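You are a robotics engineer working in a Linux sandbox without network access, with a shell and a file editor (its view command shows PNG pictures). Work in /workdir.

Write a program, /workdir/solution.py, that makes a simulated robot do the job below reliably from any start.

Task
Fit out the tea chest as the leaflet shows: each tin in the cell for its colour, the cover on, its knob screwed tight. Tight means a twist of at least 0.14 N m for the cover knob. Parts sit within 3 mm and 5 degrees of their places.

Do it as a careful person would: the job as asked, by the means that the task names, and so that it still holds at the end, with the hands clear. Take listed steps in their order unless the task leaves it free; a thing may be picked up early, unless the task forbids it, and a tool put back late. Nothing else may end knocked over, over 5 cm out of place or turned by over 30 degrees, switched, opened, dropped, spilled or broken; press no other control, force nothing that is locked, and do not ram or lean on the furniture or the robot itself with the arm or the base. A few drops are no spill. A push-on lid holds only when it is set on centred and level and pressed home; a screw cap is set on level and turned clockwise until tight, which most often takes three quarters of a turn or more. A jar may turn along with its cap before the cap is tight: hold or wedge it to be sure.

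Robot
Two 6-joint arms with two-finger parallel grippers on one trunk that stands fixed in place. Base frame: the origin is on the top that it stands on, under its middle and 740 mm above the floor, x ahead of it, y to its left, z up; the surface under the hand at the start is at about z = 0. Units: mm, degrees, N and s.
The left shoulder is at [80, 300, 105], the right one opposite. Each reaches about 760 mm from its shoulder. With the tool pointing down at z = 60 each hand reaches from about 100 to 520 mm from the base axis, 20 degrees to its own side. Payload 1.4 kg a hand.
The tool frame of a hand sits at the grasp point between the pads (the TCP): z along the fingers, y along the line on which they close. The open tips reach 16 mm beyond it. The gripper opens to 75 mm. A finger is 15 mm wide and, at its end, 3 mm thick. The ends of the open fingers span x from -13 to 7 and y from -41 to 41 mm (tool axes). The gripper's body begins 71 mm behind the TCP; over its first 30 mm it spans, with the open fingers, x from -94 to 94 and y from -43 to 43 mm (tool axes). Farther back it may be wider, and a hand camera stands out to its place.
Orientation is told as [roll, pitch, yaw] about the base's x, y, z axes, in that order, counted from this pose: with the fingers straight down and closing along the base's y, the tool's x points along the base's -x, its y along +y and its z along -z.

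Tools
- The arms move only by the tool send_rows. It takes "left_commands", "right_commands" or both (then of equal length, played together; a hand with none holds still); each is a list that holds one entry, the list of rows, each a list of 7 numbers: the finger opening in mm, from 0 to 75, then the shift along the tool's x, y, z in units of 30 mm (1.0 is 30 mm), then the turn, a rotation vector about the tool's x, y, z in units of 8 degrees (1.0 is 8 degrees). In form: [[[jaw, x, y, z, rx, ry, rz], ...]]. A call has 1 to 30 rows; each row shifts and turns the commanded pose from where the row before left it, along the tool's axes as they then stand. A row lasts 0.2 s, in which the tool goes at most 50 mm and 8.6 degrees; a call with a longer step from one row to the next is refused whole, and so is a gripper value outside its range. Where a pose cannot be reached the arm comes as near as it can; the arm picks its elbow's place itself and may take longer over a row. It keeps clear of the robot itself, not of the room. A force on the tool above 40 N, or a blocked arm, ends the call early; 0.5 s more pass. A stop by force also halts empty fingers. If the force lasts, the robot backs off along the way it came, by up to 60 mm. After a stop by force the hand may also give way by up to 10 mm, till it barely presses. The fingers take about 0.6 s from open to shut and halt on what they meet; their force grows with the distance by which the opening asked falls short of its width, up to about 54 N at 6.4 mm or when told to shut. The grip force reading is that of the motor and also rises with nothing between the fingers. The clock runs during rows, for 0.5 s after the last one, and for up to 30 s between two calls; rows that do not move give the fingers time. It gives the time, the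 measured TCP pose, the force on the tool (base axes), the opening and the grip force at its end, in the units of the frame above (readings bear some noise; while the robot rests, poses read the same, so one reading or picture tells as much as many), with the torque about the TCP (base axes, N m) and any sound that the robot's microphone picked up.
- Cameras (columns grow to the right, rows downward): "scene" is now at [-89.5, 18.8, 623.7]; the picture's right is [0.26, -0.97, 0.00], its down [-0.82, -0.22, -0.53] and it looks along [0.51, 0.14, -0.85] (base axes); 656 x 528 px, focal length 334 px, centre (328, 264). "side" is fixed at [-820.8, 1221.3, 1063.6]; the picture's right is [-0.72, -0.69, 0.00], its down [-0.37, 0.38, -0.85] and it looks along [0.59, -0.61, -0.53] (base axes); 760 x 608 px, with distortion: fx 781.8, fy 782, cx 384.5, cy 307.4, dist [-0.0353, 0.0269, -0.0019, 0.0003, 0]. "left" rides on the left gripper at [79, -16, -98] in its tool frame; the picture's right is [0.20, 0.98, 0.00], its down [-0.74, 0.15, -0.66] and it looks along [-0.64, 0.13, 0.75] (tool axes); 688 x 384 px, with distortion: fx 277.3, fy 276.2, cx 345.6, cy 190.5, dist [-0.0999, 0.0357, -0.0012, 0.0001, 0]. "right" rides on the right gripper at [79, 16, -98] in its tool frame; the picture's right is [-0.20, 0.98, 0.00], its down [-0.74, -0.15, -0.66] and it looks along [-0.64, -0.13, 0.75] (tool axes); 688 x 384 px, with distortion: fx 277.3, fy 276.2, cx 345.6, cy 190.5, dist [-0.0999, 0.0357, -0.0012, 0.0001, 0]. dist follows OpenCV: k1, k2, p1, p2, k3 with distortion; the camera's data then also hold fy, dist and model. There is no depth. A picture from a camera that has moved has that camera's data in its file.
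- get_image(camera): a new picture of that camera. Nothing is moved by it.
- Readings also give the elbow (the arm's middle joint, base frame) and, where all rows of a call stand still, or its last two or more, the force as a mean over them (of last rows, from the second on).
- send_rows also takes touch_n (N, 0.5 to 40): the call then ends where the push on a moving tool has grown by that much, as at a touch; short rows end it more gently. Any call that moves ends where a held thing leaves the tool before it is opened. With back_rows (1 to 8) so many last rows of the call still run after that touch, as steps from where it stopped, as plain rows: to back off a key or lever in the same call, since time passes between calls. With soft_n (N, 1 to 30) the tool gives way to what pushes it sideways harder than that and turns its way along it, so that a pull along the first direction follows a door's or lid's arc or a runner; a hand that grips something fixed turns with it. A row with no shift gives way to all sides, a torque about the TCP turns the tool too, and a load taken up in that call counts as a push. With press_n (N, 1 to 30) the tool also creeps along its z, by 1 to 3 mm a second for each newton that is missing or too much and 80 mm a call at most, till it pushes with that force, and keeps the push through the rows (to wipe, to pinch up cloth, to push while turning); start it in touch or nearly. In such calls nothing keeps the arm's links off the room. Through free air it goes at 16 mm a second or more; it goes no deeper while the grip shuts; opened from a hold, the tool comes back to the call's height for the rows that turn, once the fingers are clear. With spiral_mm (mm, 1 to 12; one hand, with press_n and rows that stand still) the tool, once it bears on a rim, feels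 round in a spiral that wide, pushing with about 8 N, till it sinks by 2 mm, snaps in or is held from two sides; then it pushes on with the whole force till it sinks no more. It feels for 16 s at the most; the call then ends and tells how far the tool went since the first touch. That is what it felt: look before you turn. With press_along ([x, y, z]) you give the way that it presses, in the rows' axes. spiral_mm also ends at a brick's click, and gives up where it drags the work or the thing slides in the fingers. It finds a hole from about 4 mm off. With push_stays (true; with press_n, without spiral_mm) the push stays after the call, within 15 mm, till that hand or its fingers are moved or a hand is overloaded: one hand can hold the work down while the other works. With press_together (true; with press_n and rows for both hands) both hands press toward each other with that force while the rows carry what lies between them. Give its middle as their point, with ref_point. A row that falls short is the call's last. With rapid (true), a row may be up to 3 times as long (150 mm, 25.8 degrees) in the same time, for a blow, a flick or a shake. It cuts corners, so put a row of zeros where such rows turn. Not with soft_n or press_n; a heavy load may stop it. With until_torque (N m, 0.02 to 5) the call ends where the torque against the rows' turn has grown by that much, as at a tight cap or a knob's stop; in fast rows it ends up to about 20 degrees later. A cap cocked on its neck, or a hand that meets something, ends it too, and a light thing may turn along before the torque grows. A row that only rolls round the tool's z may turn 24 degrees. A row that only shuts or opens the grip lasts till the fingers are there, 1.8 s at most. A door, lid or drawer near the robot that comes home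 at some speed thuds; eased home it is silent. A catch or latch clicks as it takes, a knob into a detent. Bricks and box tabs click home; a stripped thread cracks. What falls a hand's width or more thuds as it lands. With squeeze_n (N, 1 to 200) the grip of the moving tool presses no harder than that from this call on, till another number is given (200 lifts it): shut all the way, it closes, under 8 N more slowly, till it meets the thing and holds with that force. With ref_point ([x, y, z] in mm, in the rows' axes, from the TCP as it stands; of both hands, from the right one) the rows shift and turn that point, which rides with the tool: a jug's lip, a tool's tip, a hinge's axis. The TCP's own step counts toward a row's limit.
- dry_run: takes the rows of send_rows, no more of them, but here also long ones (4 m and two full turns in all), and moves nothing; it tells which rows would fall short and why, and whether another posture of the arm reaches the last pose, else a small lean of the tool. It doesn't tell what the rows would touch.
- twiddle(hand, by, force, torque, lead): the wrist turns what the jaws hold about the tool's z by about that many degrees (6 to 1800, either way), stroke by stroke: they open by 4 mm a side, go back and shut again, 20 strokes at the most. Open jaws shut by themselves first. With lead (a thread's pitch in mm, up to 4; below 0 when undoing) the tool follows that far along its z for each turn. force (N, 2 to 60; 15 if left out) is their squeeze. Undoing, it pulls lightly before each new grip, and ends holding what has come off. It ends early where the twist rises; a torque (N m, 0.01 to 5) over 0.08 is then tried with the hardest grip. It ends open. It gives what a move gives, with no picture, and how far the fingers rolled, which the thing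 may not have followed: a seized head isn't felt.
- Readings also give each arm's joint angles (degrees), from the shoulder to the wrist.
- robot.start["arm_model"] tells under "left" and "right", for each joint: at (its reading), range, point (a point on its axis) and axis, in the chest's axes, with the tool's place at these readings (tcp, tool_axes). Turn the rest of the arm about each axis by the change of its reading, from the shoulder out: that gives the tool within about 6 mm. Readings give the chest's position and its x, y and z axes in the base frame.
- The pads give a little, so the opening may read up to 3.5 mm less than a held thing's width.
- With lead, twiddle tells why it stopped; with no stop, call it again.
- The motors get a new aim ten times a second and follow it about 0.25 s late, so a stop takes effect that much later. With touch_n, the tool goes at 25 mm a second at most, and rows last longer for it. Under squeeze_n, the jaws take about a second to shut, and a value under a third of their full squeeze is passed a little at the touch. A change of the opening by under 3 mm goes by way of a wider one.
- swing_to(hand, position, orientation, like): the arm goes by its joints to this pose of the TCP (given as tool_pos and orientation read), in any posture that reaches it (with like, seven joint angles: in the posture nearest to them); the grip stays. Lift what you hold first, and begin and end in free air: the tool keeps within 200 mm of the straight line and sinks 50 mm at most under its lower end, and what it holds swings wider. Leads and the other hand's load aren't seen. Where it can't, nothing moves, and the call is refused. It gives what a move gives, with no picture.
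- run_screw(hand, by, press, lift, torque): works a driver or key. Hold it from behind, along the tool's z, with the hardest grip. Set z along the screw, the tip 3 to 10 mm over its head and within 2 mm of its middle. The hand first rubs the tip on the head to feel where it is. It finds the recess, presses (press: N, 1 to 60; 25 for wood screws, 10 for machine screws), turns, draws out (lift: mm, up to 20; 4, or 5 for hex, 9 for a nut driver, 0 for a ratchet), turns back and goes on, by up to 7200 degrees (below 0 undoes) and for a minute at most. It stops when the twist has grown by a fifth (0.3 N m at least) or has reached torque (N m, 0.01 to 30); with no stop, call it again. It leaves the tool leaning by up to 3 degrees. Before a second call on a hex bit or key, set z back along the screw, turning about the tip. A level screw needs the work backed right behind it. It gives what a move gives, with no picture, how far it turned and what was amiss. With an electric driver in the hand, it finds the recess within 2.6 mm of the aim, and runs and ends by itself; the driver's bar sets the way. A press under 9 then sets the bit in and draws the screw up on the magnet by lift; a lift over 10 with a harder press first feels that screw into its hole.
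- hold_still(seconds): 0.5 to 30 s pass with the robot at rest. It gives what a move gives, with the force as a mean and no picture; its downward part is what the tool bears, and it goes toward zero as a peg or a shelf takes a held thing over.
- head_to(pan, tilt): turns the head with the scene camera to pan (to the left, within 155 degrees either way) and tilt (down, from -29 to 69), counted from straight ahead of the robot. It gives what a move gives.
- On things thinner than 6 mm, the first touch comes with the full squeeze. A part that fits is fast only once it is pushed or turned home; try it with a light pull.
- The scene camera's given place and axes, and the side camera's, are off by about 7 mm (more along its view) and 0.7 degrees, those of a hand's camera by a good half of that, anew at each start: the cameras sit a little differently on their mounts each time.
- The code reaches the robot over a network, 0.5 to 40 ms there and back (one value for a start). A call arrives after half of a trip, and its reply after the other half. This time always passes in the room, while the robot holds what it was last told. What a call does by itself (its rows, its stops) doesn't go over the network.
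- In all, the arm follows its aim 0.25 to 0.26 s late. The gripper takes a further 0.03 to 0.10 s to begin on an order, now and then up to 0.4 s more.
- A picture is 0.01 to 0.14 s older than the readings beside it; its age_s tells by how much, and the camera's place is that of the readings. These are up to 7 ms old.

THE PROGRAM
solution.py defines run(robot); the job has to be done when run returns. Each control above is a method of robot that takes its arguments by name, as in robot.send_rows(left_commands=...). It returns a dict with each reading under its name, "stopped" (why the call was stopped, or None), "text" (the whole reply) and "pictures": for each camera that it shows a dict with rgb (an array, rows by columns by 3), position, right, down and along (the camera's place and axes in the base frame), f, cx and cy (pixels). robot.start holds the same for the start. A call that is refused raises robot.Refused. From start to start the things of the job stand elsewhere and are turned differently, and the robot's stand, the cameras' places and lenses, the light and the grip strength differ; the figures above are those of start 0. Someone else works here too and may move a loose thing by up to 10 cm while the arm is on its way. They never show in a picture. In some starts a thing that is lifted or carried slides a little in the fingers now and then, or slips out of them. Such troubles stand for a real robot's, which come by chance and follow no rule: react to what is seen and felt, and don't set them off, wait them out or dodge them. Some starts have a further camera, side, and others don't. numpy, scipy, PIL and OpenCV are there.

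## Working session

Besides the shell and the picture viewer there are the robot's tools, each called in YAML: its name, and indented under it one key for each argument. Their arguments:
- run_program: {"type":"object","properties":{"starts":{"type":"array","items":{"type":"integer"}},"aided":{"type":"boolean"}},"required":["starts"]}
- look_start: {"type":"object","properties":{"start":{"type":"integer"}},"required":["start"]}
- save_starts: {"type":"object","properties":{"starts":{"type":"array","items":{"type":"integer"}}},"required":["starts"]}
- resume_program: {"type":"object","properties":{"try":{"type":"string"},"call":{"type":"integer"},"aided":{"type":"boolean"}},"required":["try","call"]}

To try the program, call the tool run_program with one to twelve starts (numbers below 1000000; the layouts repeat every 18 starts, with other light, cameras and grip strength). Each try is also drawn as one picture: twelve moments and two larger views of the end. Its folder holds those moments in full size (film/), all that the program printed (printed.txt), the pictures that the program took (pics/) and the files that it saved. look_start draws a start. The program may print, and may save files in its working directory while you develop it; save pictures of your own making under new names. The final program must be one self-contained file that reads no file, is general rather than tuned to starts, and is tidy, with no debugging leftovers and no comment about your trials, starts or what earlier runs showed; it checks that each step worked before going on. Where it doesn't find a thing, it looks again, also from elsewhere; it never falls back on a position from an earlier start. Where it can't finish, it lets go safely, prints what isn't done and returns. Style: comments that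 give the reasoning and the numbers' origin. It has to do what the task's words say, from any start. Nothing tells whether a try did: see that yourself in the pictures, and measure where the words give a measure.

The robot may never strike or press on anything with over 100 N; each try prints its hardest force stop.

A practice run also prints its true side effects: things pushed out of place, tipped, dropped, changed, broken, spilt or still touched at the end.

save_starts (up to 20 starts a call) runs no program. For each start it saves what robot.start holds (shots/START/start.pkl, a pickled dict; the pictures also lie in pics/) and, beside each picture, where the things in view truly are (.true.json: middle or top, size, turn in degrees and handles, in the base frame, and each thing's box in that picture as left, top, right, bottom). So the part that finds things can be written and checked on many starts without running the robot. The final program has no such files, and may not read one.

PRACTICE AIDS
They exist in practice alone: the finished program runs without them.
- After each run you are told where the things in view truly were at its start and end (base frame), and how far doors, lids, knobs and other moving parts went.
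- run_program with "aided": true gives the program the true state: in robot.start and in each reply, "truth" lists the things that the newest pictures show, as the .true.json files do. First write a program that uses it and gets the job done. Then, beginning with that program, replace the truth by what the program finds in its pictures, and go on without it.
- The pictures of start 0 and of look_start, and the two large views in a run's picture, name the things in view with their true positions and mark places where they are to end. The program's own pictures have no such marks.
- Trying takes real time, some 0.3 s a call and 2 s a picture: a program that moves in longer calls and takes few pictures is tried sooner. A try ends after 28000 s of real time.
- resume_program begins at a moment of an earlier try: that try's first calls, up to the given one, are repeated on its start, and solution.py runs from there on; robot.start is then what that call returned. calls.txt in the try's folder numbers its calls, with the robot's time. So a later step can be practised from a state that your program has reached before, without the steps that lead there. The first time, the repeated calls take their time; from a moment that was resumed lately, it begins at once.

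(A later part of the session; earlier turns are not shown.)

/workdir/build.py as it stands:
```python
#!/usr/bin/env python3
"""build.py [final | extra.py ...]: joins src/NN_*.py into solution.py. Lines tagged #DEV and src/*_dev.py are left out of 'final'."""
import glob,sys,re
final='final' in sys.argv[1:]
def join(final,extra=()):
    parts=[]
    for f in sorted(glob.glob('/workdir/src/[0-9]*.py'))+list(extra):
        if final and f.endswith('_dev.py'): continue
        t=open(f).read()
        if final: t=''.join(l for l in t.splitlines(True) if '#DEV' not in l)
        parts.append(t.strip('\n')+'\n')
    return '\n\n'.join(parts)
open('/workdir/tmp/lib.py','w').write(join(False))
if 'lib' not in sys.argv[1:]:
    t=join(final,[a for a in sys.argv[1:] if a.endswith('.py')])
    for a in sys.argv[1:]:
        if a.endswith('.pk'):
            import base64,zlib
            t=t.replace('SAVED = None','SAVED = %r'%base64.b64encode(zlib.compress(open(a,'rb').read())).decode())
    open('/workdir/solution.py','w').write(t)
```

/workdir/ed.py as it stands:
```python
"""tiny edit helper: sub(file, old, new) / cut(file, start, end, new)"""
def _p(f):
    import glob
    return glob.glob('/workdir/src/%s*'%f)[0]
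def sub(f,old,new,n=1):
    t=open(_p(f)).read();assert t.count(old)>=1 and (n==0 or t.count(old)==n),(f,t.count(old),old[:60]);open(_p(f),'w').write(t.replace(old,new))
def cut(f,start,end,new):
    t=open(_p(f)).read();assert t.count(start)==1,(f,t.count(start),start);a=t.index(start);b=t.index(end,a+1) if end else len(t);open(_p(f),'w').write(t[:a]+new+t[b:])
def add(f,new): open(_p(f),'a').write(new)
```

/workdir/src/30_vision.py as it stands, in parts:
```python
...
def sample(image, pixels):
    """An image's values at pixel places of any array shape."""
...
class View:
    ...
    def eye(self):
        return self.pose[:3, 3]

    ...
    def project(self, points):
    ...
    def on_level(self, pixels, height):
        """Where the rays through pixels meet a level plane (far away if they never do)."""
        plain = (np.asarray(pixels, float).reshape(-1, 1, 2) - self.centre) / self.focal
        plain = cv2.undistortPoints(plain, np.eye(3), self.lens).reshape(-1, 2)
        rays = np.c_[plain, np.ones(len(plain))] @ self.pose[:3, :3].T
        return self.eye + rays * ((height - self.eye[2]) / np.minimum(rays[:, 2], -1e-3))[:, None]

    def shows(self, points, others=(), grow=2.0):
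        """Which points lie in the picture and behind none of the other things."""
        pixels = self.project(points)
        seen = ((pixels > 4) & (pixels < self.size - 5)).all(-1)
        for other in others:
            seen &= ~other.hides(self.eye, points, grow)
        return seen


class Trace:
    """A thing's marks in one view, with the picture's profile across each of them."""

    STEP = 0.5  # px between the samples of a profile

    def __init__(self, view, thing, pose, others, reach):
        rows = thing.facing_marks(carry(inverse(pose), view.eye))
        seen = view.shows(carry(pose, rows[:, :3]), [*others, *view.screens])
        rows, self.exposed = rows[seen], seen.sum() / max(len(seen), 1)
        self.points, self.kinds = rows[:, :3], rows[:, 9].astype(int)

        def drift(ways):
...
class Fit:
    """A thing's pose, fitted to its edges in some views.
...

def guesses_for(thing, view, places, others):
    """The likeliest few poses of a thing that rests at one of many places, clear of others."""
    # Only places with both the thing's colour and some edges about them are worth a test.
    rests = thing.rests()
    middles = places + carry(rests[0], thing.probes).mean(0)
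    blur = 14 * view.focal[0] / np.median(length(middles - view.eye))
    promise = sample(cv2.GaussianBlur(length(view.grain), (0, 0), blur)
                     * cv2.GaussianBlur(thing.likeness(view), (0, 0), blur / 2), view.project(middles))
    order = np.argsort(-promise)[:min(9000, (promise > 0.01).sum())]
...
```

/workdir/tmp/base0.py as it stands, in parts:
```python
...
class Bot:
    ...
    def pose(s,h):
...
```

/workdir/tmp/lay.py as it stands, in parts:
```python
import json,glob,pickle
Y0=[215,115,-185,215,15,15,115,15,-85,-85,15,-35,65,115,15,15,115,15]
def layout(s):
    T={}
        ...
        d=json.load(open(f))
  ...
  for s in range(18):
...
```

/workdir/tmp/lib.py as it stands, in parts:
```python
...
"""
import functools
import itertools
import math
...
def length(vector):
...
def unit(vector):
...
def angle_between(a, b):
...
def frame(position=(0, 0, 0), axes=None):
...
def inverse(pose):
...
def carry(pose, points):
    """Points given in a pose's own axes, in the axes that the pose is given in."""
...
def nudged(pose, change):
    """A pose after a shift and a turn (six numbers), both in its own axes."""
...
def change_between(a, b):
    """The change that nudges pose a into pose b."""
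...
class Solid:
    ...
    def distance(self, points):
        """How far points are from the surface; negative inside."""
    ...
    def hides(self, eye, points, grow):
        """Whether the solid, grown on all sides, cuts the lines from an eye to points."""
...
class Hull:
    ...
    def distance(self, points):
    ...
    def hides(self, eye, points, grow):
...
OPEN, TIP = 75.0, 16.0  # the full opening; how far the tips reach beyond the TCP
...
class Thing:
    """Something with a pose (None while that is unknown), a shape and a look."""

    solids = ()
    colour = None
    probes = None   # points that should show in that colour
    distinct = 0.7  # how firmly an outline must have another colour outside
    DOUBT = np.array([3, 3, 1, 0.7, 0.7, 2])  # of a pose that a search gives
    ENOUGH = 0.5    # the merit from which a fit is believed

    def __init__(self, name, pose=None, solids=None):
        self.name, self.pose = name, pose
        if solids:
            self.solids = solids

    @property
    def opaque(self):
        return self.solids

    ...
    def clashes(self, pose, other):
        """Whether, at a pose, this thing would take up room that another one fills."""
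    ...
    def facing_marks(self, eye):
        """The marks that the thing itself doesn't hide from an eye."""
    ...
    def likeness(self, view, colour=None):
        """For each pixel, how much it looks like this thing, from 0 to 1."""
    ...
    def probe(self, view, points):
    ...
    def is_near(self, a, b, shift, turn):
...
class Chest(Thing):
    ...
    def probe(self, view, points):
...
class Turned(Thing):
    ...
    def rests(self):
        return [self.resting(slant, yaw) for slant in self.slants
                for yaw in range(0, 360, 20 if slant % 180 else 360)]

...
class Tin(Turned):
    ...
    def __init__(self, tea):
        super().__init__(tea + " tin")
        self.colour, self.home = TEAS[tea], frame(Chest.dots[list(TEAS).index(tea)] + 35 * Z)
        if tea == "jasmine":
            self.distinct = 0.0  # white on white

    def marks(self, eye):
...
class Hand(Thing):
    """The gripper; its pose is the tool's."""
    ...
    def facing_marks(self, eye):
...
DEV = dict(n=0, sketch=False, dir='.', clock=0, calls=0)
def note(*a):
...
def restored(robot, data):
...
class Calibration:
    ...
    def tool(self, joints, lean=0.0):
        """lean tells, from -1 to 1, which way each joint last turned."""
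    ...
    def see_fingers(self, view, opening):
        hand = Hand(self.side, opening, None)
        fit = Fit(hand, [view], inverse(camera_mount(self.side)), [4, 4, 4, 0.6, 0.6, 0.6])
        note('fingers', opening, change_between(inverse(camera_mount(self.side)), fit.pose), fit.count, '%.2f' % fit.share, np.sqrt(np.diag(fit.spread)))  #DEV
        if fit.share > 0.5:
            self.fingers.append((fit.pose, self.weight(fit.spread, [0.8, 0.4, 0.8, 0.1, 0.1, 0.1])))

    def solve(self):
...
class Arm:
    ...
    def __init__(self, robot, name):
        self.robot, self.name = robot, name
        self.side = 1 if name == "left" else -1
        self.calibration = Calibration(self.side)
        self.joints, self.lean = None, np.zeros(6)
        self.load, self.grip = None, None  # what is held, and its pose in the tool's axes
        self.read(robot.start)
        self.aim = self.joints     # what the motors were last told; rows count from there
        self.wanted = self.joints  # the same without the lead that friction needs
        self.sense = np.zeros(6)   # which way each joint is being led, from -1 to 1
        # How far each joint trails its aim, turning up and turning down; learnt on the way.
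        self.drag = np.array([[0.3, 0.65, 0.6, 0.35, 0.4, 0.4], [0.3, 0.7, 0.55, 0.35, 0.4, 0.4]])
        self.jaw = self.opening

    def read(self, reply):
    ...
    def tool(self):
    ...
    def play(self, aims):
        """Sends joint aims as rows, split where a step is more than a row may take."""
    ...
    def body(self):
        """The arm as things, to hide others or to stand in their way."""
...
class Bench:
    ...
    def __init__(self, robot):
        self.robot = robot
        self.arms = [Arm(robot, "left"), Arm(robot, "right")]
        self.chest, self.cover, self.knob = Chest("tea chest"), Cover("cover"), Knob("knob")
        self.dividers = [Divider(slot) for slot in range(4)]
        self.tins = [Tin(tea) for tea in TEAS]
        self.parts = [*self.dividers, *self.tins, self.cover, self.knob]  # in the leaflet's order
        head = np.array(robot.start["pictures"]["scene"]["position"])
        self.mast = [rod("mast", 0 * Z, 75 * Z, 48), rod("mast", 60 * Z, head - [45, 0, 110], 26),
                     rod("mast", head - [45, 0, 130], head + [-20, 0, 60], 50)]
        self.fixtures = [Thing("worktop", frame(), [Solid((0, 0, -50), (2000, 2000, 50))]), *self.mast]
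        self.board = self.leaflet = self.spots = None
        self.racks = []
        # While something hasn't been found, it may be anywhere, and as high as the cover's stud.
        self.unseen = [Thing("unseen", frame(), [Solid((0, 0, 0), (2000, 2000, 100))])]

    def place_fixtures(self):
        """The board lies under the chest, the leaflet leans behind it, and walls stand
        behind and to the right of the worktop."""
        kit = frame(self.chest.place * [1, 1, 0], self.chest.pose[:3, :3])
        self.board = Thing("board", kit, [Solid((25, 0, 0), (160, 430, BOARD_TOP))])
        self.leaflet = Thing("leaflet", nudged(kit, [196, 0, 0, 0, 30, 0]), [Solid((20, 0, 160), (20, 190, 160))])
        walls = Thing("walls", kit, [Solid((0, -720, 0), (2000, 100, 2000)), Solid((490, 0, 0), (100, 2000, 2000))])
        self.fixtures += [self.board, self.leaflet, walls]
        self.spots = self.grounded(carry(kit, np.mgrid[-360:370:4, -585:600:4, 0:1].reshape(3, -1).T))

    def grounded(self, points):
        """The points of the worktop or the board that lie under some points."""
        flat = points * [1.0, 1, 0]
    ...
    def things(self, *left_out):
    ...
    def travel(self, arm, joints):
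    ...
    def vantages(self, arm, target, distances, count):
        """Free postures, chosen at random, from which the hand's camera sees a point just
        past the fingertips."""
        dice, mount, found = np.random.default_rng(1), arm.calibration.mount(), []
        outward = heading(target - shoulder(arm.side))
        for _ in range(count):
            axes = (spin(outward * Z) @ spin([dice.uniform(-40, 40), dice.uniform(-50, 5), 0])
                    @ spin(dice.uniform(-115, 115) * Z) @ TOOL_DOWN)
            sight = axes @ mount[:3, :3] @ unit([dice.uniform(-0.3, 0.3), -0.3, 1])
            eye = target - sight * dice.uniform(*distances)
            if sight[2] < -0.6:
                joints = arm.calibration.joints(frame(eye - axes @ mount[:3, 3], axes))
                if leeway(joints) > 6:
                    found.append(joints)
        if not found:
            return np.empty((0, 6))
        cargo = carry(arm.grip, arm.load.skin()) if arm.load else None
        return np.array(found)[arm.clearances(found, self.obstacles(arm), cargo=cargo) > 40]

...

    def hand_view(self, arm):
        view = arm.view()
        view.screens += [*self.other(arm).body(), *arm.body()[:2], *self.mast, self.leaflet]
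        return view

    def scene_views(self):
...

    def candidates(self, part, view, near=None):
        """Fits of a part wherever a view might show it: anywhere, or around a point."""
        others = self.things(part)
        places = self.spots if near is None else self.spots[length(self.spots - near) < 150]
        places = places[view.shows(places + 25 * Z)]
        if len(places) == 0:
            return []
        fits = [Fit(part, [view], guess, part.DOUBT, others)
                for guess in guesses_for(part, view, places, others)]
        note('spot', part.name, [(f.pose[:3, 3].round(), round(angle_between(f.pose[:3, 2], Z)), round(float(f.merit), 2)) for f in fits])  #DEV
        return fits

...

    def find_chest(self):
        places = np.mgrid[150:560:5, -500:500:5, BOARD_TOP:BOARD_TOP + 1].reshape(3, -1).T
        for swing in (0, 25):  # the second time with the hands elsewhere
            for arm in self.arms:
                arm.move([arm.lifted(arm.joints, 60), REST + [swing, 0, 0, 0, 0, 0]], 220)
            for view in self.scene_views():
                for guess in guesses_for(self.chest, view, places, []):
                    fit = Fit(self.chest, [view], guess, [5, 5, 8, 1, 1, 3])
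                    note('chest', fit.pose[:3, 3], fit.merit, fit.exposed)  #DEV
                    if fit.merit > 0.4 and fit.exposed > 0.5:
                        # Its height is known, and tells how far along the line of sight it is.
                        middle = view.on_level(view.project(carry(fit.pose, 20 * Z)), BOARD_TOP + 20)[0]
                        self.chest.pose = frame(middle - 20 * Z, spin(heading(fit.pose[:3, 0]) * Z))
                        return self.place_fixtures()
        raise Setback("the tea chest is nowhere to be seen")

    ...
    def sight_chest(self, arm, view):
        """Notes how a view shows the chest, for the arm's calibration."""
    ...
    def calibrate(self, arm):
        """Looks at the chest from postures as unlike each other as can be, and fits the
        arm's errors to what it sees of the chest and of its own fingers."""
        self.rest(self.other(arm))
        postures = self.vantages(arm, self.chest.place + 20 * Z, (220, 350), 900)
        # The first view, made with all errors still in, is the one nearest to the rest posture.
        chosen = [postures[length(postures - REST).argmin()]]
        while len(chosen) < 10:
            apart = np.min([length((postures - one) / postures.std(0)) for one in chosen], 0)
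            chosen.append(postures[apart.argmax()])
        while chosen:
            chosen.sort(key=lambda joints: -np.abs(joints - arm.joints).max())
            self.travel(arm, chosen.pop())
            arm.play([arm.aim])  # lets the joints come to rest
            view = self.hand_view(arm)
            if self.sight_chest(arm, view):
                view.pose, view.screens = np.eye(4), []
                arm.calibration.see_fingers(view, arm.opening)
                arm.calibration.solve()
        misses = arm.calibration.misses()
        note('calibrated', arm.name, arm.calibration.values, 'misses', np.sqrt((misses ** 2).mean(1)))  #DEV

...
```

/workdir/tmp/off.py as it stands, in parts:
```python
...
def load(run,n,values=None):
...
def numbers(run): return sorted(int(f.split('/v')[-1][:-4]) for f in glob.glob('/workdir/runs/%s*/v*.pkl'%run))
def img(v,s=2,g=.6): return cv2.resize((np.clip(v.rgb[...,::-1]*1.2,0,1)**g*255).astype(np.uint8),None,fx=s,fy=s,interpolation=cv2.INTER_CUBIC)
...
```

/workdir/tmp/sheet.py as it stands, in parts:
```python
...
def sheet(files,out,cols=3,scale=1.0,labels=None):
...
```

```bash
cd /workdir; for r in runs/010*; do echo $r; grep -E "calibrated|REPLY|CHECK|END|chest" $r/log.txt | cut -c1-330; done
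```

```text
runs/010_start0
[5 6] chest [335.54 219.99  16.07] 0.9757785467128027 1.0
[37 42] calibrated right [ 0.25  0.54  0.71 -3.31 -0.36 -0.58 -5.1   4.69  2.31  0.27 -0.53  0.1  -2.91 -1.52 -1.94  0.11  0.08  0.23  0.04 -0.04  0.25  0.59] misses [1.22 0.72 1.81 0.56 1.26 0.48 1.29 0.96 1.03 1.84]
[68 85] calibrated left [-0.45  0.14 -0.46  2.79  0.68 -2.15 10.53  1.6  -5.9   0.36 -0.81  0.21 -1.78  0.92 -2.72 -0.31 -0.02  0.25  0.06 -0.05  0.3   0.83] misses [0.74 0.85 1.08 0.68 0.54 0.8  0.8  0.86 0.53 0.75]
[69 90] CHECKPOINT cal real 89 cpu 19
[98 129] END real 121 cpu 22
runs/010_start1
runs/010_start2
[5 7] chest [ 342.06 -186.88    1.05] 0.9930795847750865 1.0
[35 43] calibrated right [  0.14   0.46  -0.61  -2.52   0.55  -1.06 -12.45   0.59  -0.83   0.25  -1.02   0.07  -2.32  -0.83   8.02   0.34  -0.47  -0.27   0.06   0.09   0.18   0.93] misses [0.84 0.77 1.82 1.54 0.94 0.7  1.02 0.63 1.42 0.88]
[68 86] calibrated left [-0.01  0.45  0.58  5.3  -0.41 -0.35 21.65 -0.24 -4.65 -0.01 -1.32  0.    4.55 -3.29  2.57  0.34 -0.37 -0.2   0.06 -0.02  0.25  1.03] misses [0.84 1.24 1.01 1.58 0.62 0.51 0.82 0.91 0.9  0.72]
[69 92] CHECKPOINT cal real 90 cpu 19
[97 124] END real 119 cpu 21
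runs/010_start3
runs/010_start5
[5 6] chest [357.04  24.97  -8.02] 0.965034965034965 1.0
[35 44] calibrated right [ 0.59  0.22  0.53  0.62  0.53 -2.72 14.91  8.34 -2.24  0.29 -0.94  0.28  2.07  1.69  0.59 -0.02 -0.24 -0.31  0.04 -0.01  0.29  0.79] misses [1.28 0.45 0.22 0.74 0.9  0.9  1.01 0.73 0.65 1.04]
[66 88] calibrated left [-0.64  0.01  0.25  1.1   0.14  1.49  7.82  5.69 -0.98  0.41 -0.64  0.3   1.97  1.02  7.03  0.42 -0.33 -0.3   0.04 -0.    0.32  0.46] misses [0.67 0.93 0.76 1.   1.11 0.62 0.82 0.52 0.54 0.44]
[67 95] CHECKPOINT cal real 87 cpu 20
[93 122] END real 114 cpu 22
runs/010_start8
[5 6] chest [334.   -81.22  11.47] 0.9755244755244755 1.0
[35 44] calibrated right [-0.19 -0.24 -0.37 -0.98  0.    0.84 -7.84  3.32 -1.21  0.02 -0.25 -0.09  2.28  2.95 12.5   0.14  0.15  0.05  0.05  0.03  0.24  0.52] misses [0.54 0.57 1.23 0.55 0.37 0.72 0.73 0.43 0.61 0.47]
[66 87] calibrated left [ 0.36  0.09 -0.   -1.65  1.48 -1.5  -7.12  0.16 -0.78  0.16 -1.05 -0.17 -0.97 -3.78  4.56 -0.39  0.17  0.16  0.06  0.02  0.27  0.64] misses [0.88 0.47 0.74 1.12 0.43 0.89 0.72 1.4  0.99 0.49]
[67 91] CHECKPOINT cal real 88 cpu 20
[91 117] END real 114 cpu 22grep: runs/010_start1/log.txt: No such file or directory
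grep: runs/010_start3/log.txt: No such file or directory
```

```bash
cd /workdir && python3 - <<'E'
from ed import *
sub('50',"        self.jaw = self.opening\n","        self.jaw = OPEN\n")
E
grep fingers runs/010_start8/log.txt | head -5
cat >> tmp/off.py <<'E'
def bench(run,label='cal'):
    f=sorted(glob.glob('/workdir/runs/%s*/ck_*_%s.pk'%(run,label)))[-1]
    job=restored(None,open(f,'rb').read());return job,DEV['calls']
def true_of(s,part,job):
    from lay import Y0
    key={'cover':'chest cover','knob':'cover knob'}.get(part.name,part.name.split()[0])
    L=[l for l in layout(s%18) if l['name'].startswith(key)]
    kit=job.board.pose
    return [(carry(kit,np.array(l['centre'])-[338,Y0[s%18],48*(part.name=='cover')]),l['tilt'],l['yaw']) for l in L]
E
cat > tmp/d2.py <<'E'
from off import *
import sys
for run in sys.argv[1:]:
    s=int(run.split('start')[1]);job,c=bench(run);N=[n for n in numbers(run) if n>c]
    V=[load(run,n) for n in N]
    for v in V: v.screens+=job.mast[:2] if 'side' not in v.d else job.mast+[job.leaflet]
    sheet([img(v,1) for v in V],'v_%s.jpg'%run,4,.6,[str(i) for i in range(len(V))])
    print(run,len(V))
    for p in sorted(job.parts, key=lambda one: (one is job.knob, one.colour[0] is None)):
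        T=true_of(s,p,job);row=[];best=None
        for v in V:
            F=job.candidates(p,v)
            good=[f for f in F if min(length(f.pose[:3,3]-t[0]) for t in T)<25];bad=[f for f in F if f not in good]
            g=max(good,key=lambda f:f.merit,default=None);b=max(bad,key=lambda f:f.merit,default=None)
            vis=any(v.shows((t[0]+(80*Z if p.name=='cover' else 0))[None],v.screens)[0] for t in T)
            row.append(('%2d'%min(99,100*g.merit) if g else 'XX' if vis else '  ')+'/'+('%2d'%min(99,100*b.merit) if b and b.merit>.3 else '  '))
            if g and (best is None or g.merit>best.merit): best=g
        if best: p.pose=best.pose
        print('%-10s'%p.name[:10],'  '.join(row),flush=True)
E
./build.py lib; cd tmp; export OMP_NUM_THREADS=1; time (python3 d2.py 010_start0 010_start2 > a.txt & python3 d2.py 010_start5 010_start8 > b.txt; wait); cat a.txt b.txt
```

```text
[8 10] fingers 74.9 [10.63 -0.39 -7.64  0.2   0.14  0.21] 59 0.91 [0.14 0.23 0.4  0.21 0.17 0.44]
[11 14] fingers 74.9 [10.57 -0.62 -7.51  0.01 -0.   -0.19] 55 0.85 [0.15 0.23 0.38 0.22 0.16 0.47]
[14 18] fingers 74.9 [10.52 -0.54 -7.58  0.09 -0.03 -0.01] 58 0.89 [0.16 0.22 0.38 0.21 0.18 0.44]
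[17 22] fingers 74.9 [10.58 -0.52 -7.54  0.04  0.04 -0.04] 58 0.89 [0.15 0.22 0.36 0.21 0.16 0.45]
[20 25] fingers 74.9 [10.42 -0.43 -7.44  0.17 -0.07  0.19] 58 0.89 [0.16 0.22 0.37 0.21 0.19 0.44]
010_start0 12
long divid 80/61  75/57  80/45    /    75/67  71/    75/69    /60  75/66  73/70    /63    /47
short divi 74/40  28/45    /52    /      /35  XX/    XX/55  XX/55    /34    /72  99/      /  
short divi 74/40  XX/45    /52    /      /35  XX/    XX/55  XX/55    /34    /72  99/      /  
short divi 74/40  XX/45    /52    /      /35  XX/    XX/55  XX/55    /34    /72  74/50    /  
breakfast  87/    80/    73/    XX/      /    83/    76/40  84/      /      /      /      /  
ginger tin XX/    XX/    XX/      /      /    76/46  54/    80/      /      /      /      /  
lemon tin  84/    86/    86/    91/      /    86/      /      /      /      /      /      /  
mint tin   90/    80/    82/      /    85/    76/    88/      /    82/44    /      /      /  
earl grey  85/    87/    87/    85/      /      /      /      /      /      /      /      /  
berry tin  81/    85/    83/      /    59/45  84/    80/      /      /      /      /      /  
cover        /30    /30    /      /      /    XX/    XX/    79/48    /    91/      /    XX/  
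jasmine ti 80/53  81/34  81/      /49  51/67    /42  58/47    /36  77/35    /50    /47    /38
assam tin  70/65  82/92  76/    61/37    /40  82/54  82/      /33    /78    /      /      /  
knob       98/      /61    /49    /      /    89/      /60  99/      /      /38    /      /  
010_start2 12
long divid 83/    71/70  73/52    /36    /      /51  73/33  96/94  78/77    /37    /61    /93
short divi 95/91  95/57  94/80    /35    /      /44  96/84    /    98/80  86/83  89/77    /80
short divi 86/91  87/59  94/83    /35    /      /44  96/84    /    92/80  XX/83  81/77    /80
short divi 76/91  77/59  82/83    /35    /      /44  XX/84    /    92/80  XX/83  81/77    /80
breakfast  85/      /    92/    77/    90/    87/37  91/67    /      /      /      /      /  
ginger tin 89/    82/    95/      /      /      /    79/66    /      /      /      /      /  
lemon tin    /      /      /    83/      /      /    66/61    /      /      /      /      /  
mint tin   87/      /     0/    86/    96/    85/38  79/70    /      /      /      /      /  
earl grey  91/      /     0/    96/      /      /    81/      /      /      /      /      /  
berry tin  82/    76/81  89/    20/      /      /    59/62    /      /      /      /      /  
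cover      73/34  81/33  76/32    /      /      /      /      /    90/    99/      /    83/  
jasmine ti 77/44    /58  XX/58    /45    /57  78/56    /81    /48    /42    /50    /62    /53
assam tin  92/      /69  96/    82/37    /53  80/      /85    /      /58    /      /52    /  
knob       99/    99/    99/      /      /      /    99/      /30    /49    /40    /91    /  
010_start5 11
long divid 67/58  69/57  69/60    /      /57    /41    /    71/67    /44  67/80    /47
short divi 82/45  86/69    /69    /46    /      /56    /53  73/44  86/    95/65    /  
short divi 82/75  86/69    /69    /46    /      /56    /53  80/44  63/    XX/65    /  
short divi 82/75  84/75    /69    /46    /      /56    /53  XX/47  65/38  XX/65    /  
breakfast  96/    85/    87/      /    87/    51/    89/      /      /      /      /  
ginger tin 84/    81/    82/      /    87/40    /    76/      /      /      /      /  
lemon tin  70/    67/    71/      /    91/      /      /      /      /      /      /  
mint tin   78/    80/    86/      /    81/      /    97/      /      /      /      /  
earl grey  86/      /51  85/    85/    84/60  81/    85/      /      /      /      /  
berry tin  88/    76/47  87/      /    84/      /      /      /      /      /      /  
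cover      83/    60/      /50    /      /      /      /      /    96/    93/    94/  
jasmine ti   /55    /54    /60    /45  72/72  54/62    /72    /75    /      /40    /42
assam tin  87/73    /    93/    82/60  88/    82/      /42    /      /44    /      /  
knob       99/    99/    99/87    /56    /      /66  99/      /    99/      /      /  
010_start8 10
long divid 76/    78/75  75/46    /41    /62  78/44  86/82    /69  75/      /  
short divi 90/    89/    92/67    /65    /69  86/80    /    81/49  97/      /  
short divi 90/    89/82  92/67    /65    /69  86/80    /    81/49  XX/      /  
short divi 92/    89/82  86/89    /65    /69  86/80    /    81/49  XX/      /  
breakfast  86/    86/    87/47    /      /    82/61    /      /      /      /  
ginger tin 82/    90/    83/      /    84/      /      /      /      /      /  
lemon tin  80/      /    77/      /    96/    81/     0/      /      /      /  
mint tin   54/      /    71/    76/      /    68/76    /      /      /      /  
earl grey  92/      /    88/    88/43  95/      /      /      /      /      /  
berry tin   0/      /      /    79/56  78/67  80/70    /      /      /      /  
cover      85/    82/      /40    /      /      /      /    91/36  90/    73/  
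jasmine ti XX/49  XX/55  XX/56    /32    /53  XX/47    /52  XX/49    /60    /39
assam tin  86/54  88/58  77/43    /45    /51  XX/86    /      /      /      /  
knob       94/72  96/    87/      /54    /    88/      /39  89/      /      /  
real	4m45.150s
user	9m1.205s
sys	0m1.753s
```

View /workdir/tmp/v_010_start5.jpg

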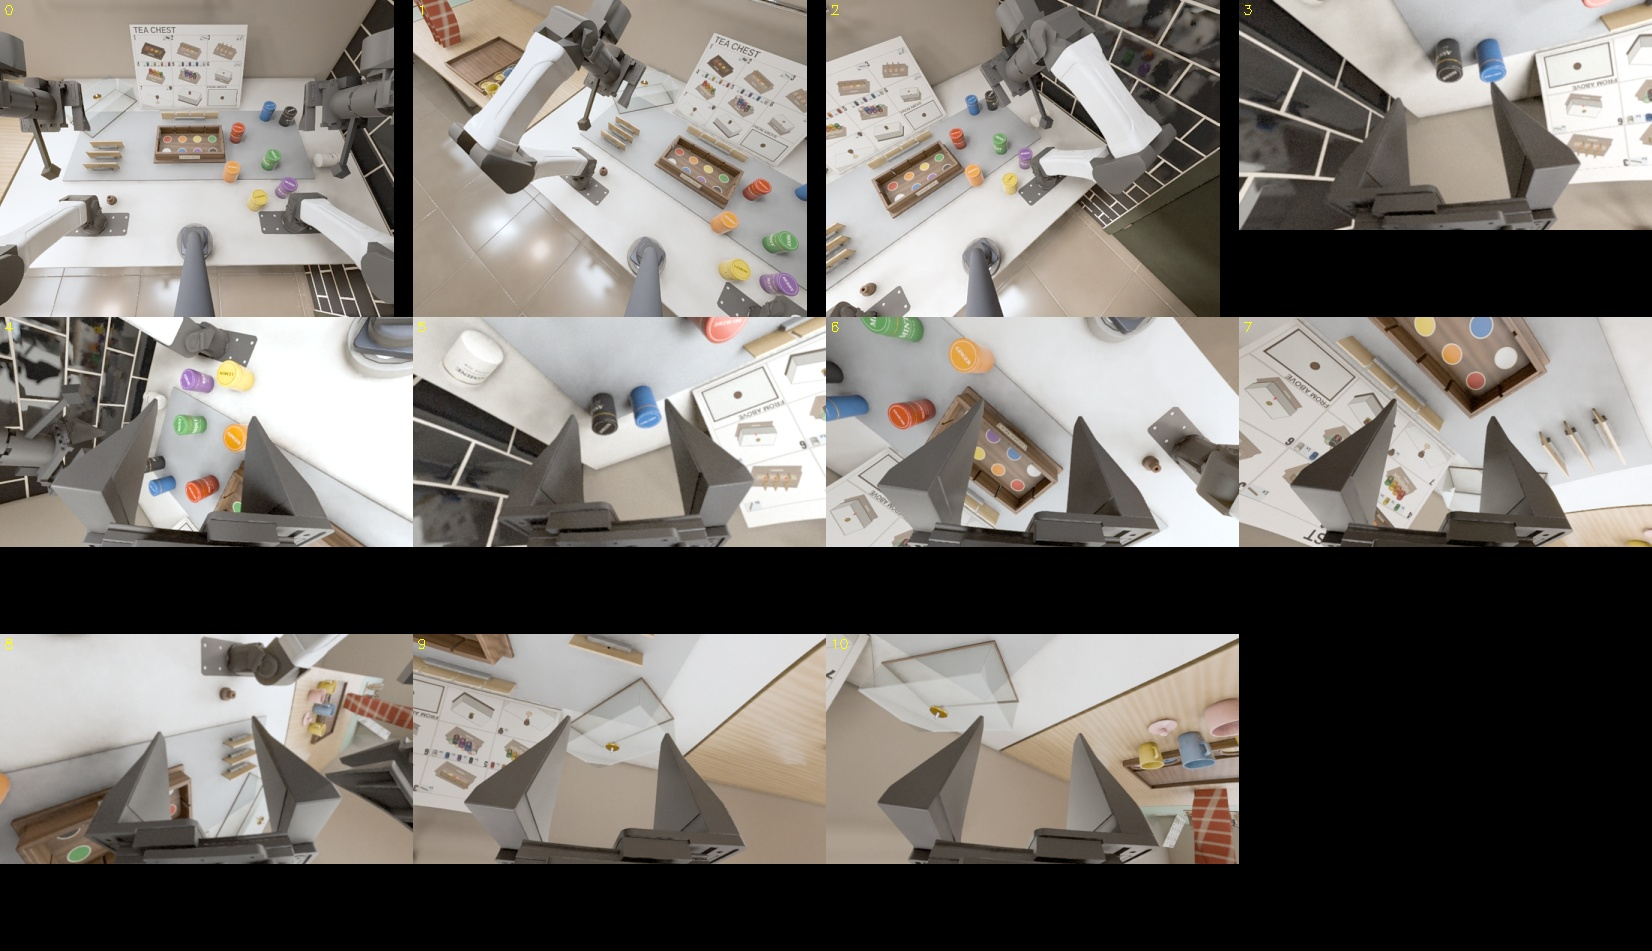

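```bash
cd /workdir && python3 - <<'E'
from ed import *
sub('30','''        for other in others:
            seen &= ~other.hides(self.eye, points, grow)
        return seen
''','''        for other in others:
            seen &= ~other.hides(self.eye, points, grow)
        return seen

    @functools.cached_property
    def unscreened(self):
        """For every eighth pixel, whether it sees past the robot to the worktop."""
        pixels = np.mgrid[:self.size[0]:8, :self.size[1]:8].T
        seen = self.shows(self.on_level(pixels, 30), self.screens, 0)
        return seen.reshape(pixels.shape[:2]).astype(np.float32)

    def sharpness(self, points):
        """The pixels to a mm at points near the worktop; 0 where they are out of sight."""
        return (self.focal[0] / length(points - self.eye) * self.shows(points)
                * sample(self.unscreened, self.project(points) / 8))
''')
cut('30','def guesses_for',None,'''def promise(thing, view, points):
    """How much there is of both a thing's colour and of edges about some points."""
    blur = min(20, 14 * view.focal[0] / np.median(length(points - view.eye)))
    return sample(np.sqrt(cv2.blur(length(view.grain), (int(3.5 * blur),) * 2).clip(0, 0.2))
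                  * cv2.GaussianBlur(thing.likeness(view), (0, 0), blur / 3), view.project(points))


def resemblance(thing, view, rest, places):
    """How well a thing's edges and colour match a view, for places that lie close together."""
    pose = frame(places.mean(0)) @ rest
    rows = thing.facing_marks(carry(inverse(pose), view.eye))
    rows = rows[::1 + len(rows) // 60]
    x, y = unit(view.project(carry(pose, rows[:, :3] + 0.1 * rows[:, 3:6]))
                - view.project(carry(pose, rows[:, :3]))).T
    grain = sample(view.grain, view.project(places[:, None] + carry(rest, rows[:, :3])))
    worth = ((grain * np.c_[y * y - x * x, -2 * x * y]).sum(2).mean(1)
             * thing.probe(view, places[:, None] + carry(rest, thing.probes)).mean(1))
    # Views disagree by some millimetres, so a place also profits from its neighbours.
    return (worth * np.exp(-(length(places[:, None] - places) / 12) ** 2)).max(1)


def guesses_for(thing, views, places, others):
    """The likeliest few poses of a thing that rests at one of many places, clear of others.
    Views count by their sharpness, and a place that few of them show counts for less."""
    rests = thing.rests()
    middles = places + carry(rests[0], thing.probes).mean(0)
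    weights = np.array([view.sharpness(middles) for view in views])
    hope = sum(weight * promise(thing, view, middles) for weight, view in zip(weights, views))
    hope = hope / (weights.sum(0) + 0.5)
    order = np.argsort(-hope)[:(hope > 0.3 * hope.max() + 0.01).sum()]
    for other in others:
        order = order[other.distance(middles[order]) > 5]
    order = order[:thing.TRIALS]
    places, weights, found = places[order], weights[:, order], []
    tiles = np.floor(places[:, :2] / 80) @ [1, 100]  # within a tile, the thing looks alike
    for tile in np.unique(tiles):
        group, weight = places[tiles == tile], weights[:, tiles == tile]
        best = [k for k in np.argsort(-weight.sum(1))[:5] if weight[k].any()]
        for rest in rests:
            worth = sum(weight[k] * resemblance(thing, views[k], rest, group) for k in best)
            worth = worth / (weight[best].sum(0) + 0.5)
            found.append((worth.max(), frame(group[worth.argmax()]) @ rest))
    found.sort(key=lambda entry: -entry[0])
    poses = []
    for worth, pose in found:
        if len(poses) == 5 or worth < 0.5 * found[0][0] and poses:
            break
        if not (any(thing.is_near(pose, other, 15, 25) for other in poses)
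                or any(thing.clashes(pose, other) for other in others)):
            poses.append(pose)
    return poses


def borne_out(thing, views, guess, others):
    """Fits a guess in each of its four best views. Gives their joint merit and the pose."""
    points = carry(guess, thing.probes)
    weights = np.array([(view.sharpness(points) * view.shows(points, others)).mean() for view in views])
    best = [k for k in np.argsort(-weights)[:4] if weights[k] > 0.1]
    fits = [Fit(thing, [views[k]], guess, thing.DOUBT, others) for k in best]
    merits = weights[best] * [fit.merit for fit in fits]
    if not merits.any():
        return 0.0, guess
    change = np.average([change_between(guess, fit.pose) for fit in fits], 0, merits ** 3)
    note('  borne', thing.name, guess[:3, 3].round(), round(angle_between(guess[:3, 2], Z)), np.array(best), weights[best], merits / weights[best], '-> %.2f' % (merits.sum() / (weights[best].sum() + 0.3)))  #DEV
    return merits.sum() / (weights[best].sum() + 0.3), nudged(guess, change)
''')
sub('40',"    ENOUGH = 0.5    # the merit from which a fit is believed\n","    ENOUGH = 0.5    # the merit from which a fit is believed\n    TRIALS = 400    # how many places a search tests\n")
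sub('40',"            self.distinct = 0.0  # white on white\n","            self.distinct, self.TRIALS = 0.0, 9000  # white on white\n")
sub('40',"for yaw in range(0, 360, 20 if slant % 180 else 360)]","for yaw in range(0, 360, 24 if slant % 180 else 360)]")
cut('60','    def candidates(self','    def find_chest','''    def sweep(self, arm, count):
        """Takes hand views of the parts of the worktop that have been seen least."""
        points, dice = self.spots[::97] + 30 * Z, np.random.default_rng(len(self.views))
        postures = np.vstack([self.vantages(arm, target, (260, 400), 60) for target in dice.choice(points, 60)])
        trial, mount, gains = self.hand_view(arm), arm.calibration.mount(), []
        seen = sum(view.sharpness(points) for view in (trial, *self.views))
        for joints in postures:
            trial.pose = arm.calibration.tool(joints) @ mount
            gains.append(trial.sharpness(points))
        chosen = []
        for _ in range(count):
            best = np.exp(-(seen + gains) / 1.5).sum(1).argmin()
            seen = seen + gains[best]
            gains[best] = 0 * seen
            chosen.append(postures[best])
        self.views += self.tour(arm, chosen)

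    def tour(self, arm, postures):
        """Hand views from some postures, always going on to the nearest one."""
        while postures:
            postures.sort(key=lambda joints: -np.abs(joints - arm.joints).max())
            self.travel(arm, postures.pop())
            yield self.hand_view(arm)

    def spot(self, part, views, near=None):
        """Searches views for a part, everywhere or around a point."""
        others = self.things(part)
        places = self.spots if near is None else self.spots[length(self.spots - near) < 150]
        verdicts = [borne_out(part, views, guess, others) for guess in guesses_for(part, views, places, others)]
        # In doubt, a thing stands upright.
        merit, pose = max(verdicts, key=lambda one: one[0] + 0.03 * one[1][2, 2], default=(0, None))
        part.pose = pose if merit > part.ENOUGH else None
        note('spot', part.name, '%.2f' % merit, None if pose is None else (pose[:3, 3], pose[:3, 2]))  #DEV
        return part.pose is not None

    def find(self, parts):
        """Looks from more and more places until all the parts are found."""
        for _ in range(3):
            for arm in self.arms:
                self.sweep(arm, 4)
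                self.rest(arm)
            self.views += self.scene_views()
            # The plainest colours come last, when all else that looks like them is known.
            for part in sorted(parts, key=lambda one: (one is self.knob, one.colour[0] is None)):
                if part.pose is None:
                    self.spot(part, self.views)
            if all(part.pose is not None for part in parts):
                break
        self.views = []

''')
sub('60',"guesses_for(self.chest, view, places, [])","guesses_for(self.chest, [view], places, [])",2)
cut('60','        while chosen:\n','        misses = arm','''        views = []
        for view in self.tour(arm, chosen):
            views.append((view, arm.joints, arm.lean))
            if self.sight_chest(arm, view):
                arm.calibration.see_fingers(view, arm.opening)
                arm.calibration.solve()
        for view, *posture in views:
            view.pose = arm.calibration.tool(*posture) @ arm.calibration.mount()
            self.views.append(view)
''')
sub('60',"    def hand_view(self, arm):\n","    def hand_view(self, arm):\n        arm.play([arm.aim])  # lets the joints come to rest\n")
sub('60',"        self.racks = []\n","        self.racks, self.views = [], []\n")
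sub('60',"np.mgrid[-360:370:4, -585:600:4, 0:1]","np.mgrid[-330:340:4, -570:580:4, 0:1]")
sub('60',"0:1].reshape(3, -1).T))\n","0:1].reshape(3, -1).T))\n        for thing in (self.leaflet, self.mast[0], *[arm.body()[1] for arm in self.arms]):\n            self.spots = self.spots[thing.distance(self.spots + 10 * Z) > 0]\n")
sub('50','''        hand = Hand(self.side, opening, None)
''','''        hand, view = Hand(self.side, opening, None), copy.copy(view)
        view.pose, view.screens = np.eye(4), []
''')
sub('00',"import functools\n","import copy\nimport functools\n")
sub('60',"dice, mount, found = np.random.default_rng(1), arm.calibration.mount(), []","dice, mount, found = self.dice, arm.calibration.mount(), []")
sub('60',"points, dice = self.spots[::97] + 30 * Z, np.random.default_rng(len(self.views))","points = self.spots[::97] + 30 * Z")
sub('60',"for target in dice.choice(points, 60)])","\n                              for target in self.dice.choice(points, 60)])")
sub('60',"60) \n","60)\n")
sub('60',"        self.robot = robot\n","        self.robot, self.dice = robot, np.random.default_rng(1)\n")
sub('60',"            view.pose = arm.calibration.tool(*posture) @ arm.calibration.mount()\n","            view.screens[0].pose = arm.calibration.tool(*posture)\n            view.pose = view.screens[0].pose @ arm.calibration.mount()\n")
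E
cat > tmp/d2.py <<'E'
from off import *
import sys
for run in sys.argv[1:]:
    s=int(run.split('start')[1]);job,c=bench(run);N=numbers(run)[1:]
    os.makedirs('o'+run,exist_ok=True);DEV['dir']='o'+run;os.system('rm -f o%s/*'%run)
    V=[load(run,n,{a.side:a.calibration.values for a in job.arms}) for n in N[:42]]
    job.fixtures=job.fixtures[:4];job.place_fixtures()
    for v in V: v.screens+=job.mast[:2] if 'side' not in v.d else job.mast+[job.leaflet]
    row=[];t0=time.time()
    for p in job.parts: p.pose=None
    for p in sorted(job.parts, key=lambda one: (one is job.knob, one.colour[0] is None)):
        T=true_of(s,p,job);t=time.time()
        if job.spot(p,V):
            T=min(T,key=lambda t:length(t[0]-p.place))
            row.append('%s %s t%d/%d %.0fs'%(p.name[:5],(p.place-T[0]).round().astype(int),angle_between(p.pose[:3,2],Z),T[1],time.time()-t))
        else: row.append(p.name+' NOT FOUND')
    print(run,len(V),'%.0fs'%(time.time()-t0),' | '.join(row),flush=True)
E
./build.py lib; cd tmp; export OMP_NUM_THREADS=1; time (python3 d2.py 010_start0 010_start2 > a.txt & python3 d2.py 010_start5 010_start8 > b.txt; wait); cat a.txt b.txt
```

```text
010_start0 32 57s long  [ 1 -1  0] t0/0 7s | short [ 137 -298    1] t1/0 4s | short divider 2 NOT FOUND | short divider 3 NOT FOUND | break [1 0 0] t0/0 2s | ginge [-1  1 -1] t13/14 3s | lemon [ 0 -2  0] t0/0 3s | mint  [ 0  1 -1] t0/0 3s | earl  [ 0 -3  0] t0/0 4s | berry [0 0 0] t0/0 3s | cover [-1  0  0] t0/0 8s | jasmine tin NOT FOUND | assam [0 0 0] t0/0 5s | knob NOT FOUND
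010_start2 32 55s long  [0 1 0] t0/0 6s | short [ 1  0 -1] t0/0 4s | short [1 0 0] t1/0 5s | short [ 0  1 -1] t0/0 4s | break [ 0  0 -1] t0/0 2s | ginge [ 0 -1 -2] t0/0 3s | lemon [-2  0 -3] t88/90 3s | mint  [ 0 -1 -2] t0/0 3s | earl  [ 0 -1 -4] t89/90 4s | berry [ 0  0 -1] t0/0 2s | cover [-1 -1 -1] t0/0 8s | jasmine tin NOT FOUND | assam [ 0  1 -1] t0/0 3s | knob NOT FOUND
010_start5 31 53s long  [-1  0 -2] t0/0 7s | short [ 0 -1  0] t0/0 4s | short [ 1 -1 -1] t0/0 5s | short [ 138 -296    1] t2/0 4s | break [ 0  0 -1] t0/0 2s | ginge [ 0  0 -2] t0/0 2s | lemon [ 1 -1 -1] t0/0 3s | mint  [ 0  0 -1] t0/0 3s | earl  [ 0  0 -2] t0/0 3s | berry [ 0 -1  0] t0/0 3s | cover [0 1 1] t0/0 7s | jasmine tin NOT FOUND | assam [-2  1  0] t4/0 4s | knob NOT FOUND
010_start8 30 52s long  [-4 -1 -1] t0/0 5s | short [ 0 -2  0] t0/0 5s | short [-1 -3  0] t0/0 4s | short [ 1 -3  0] t0/0 5s | break [ 0 -2 -2] t0/0 2s | ginge [ 0 -1 -1] t0/0 2s | lemon [ 0 -1 -1] t0/0 2s | mint  [ 1 -3 -3] t86/90 2s | earl  [ 1 -1 -2] t87/90 3s | berry [ 0 -1  0] t0/0 2s | cover [ 0 -1  0] t2/3 7s | jasmi [ 8  4 -3] t174/13 4s | assam [  68 -462   -3] t97/0 4s | knob [0 0 1] t0/0 4s
real	1m53.894s
user	3m37.202s
sys	0m2.433s
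```

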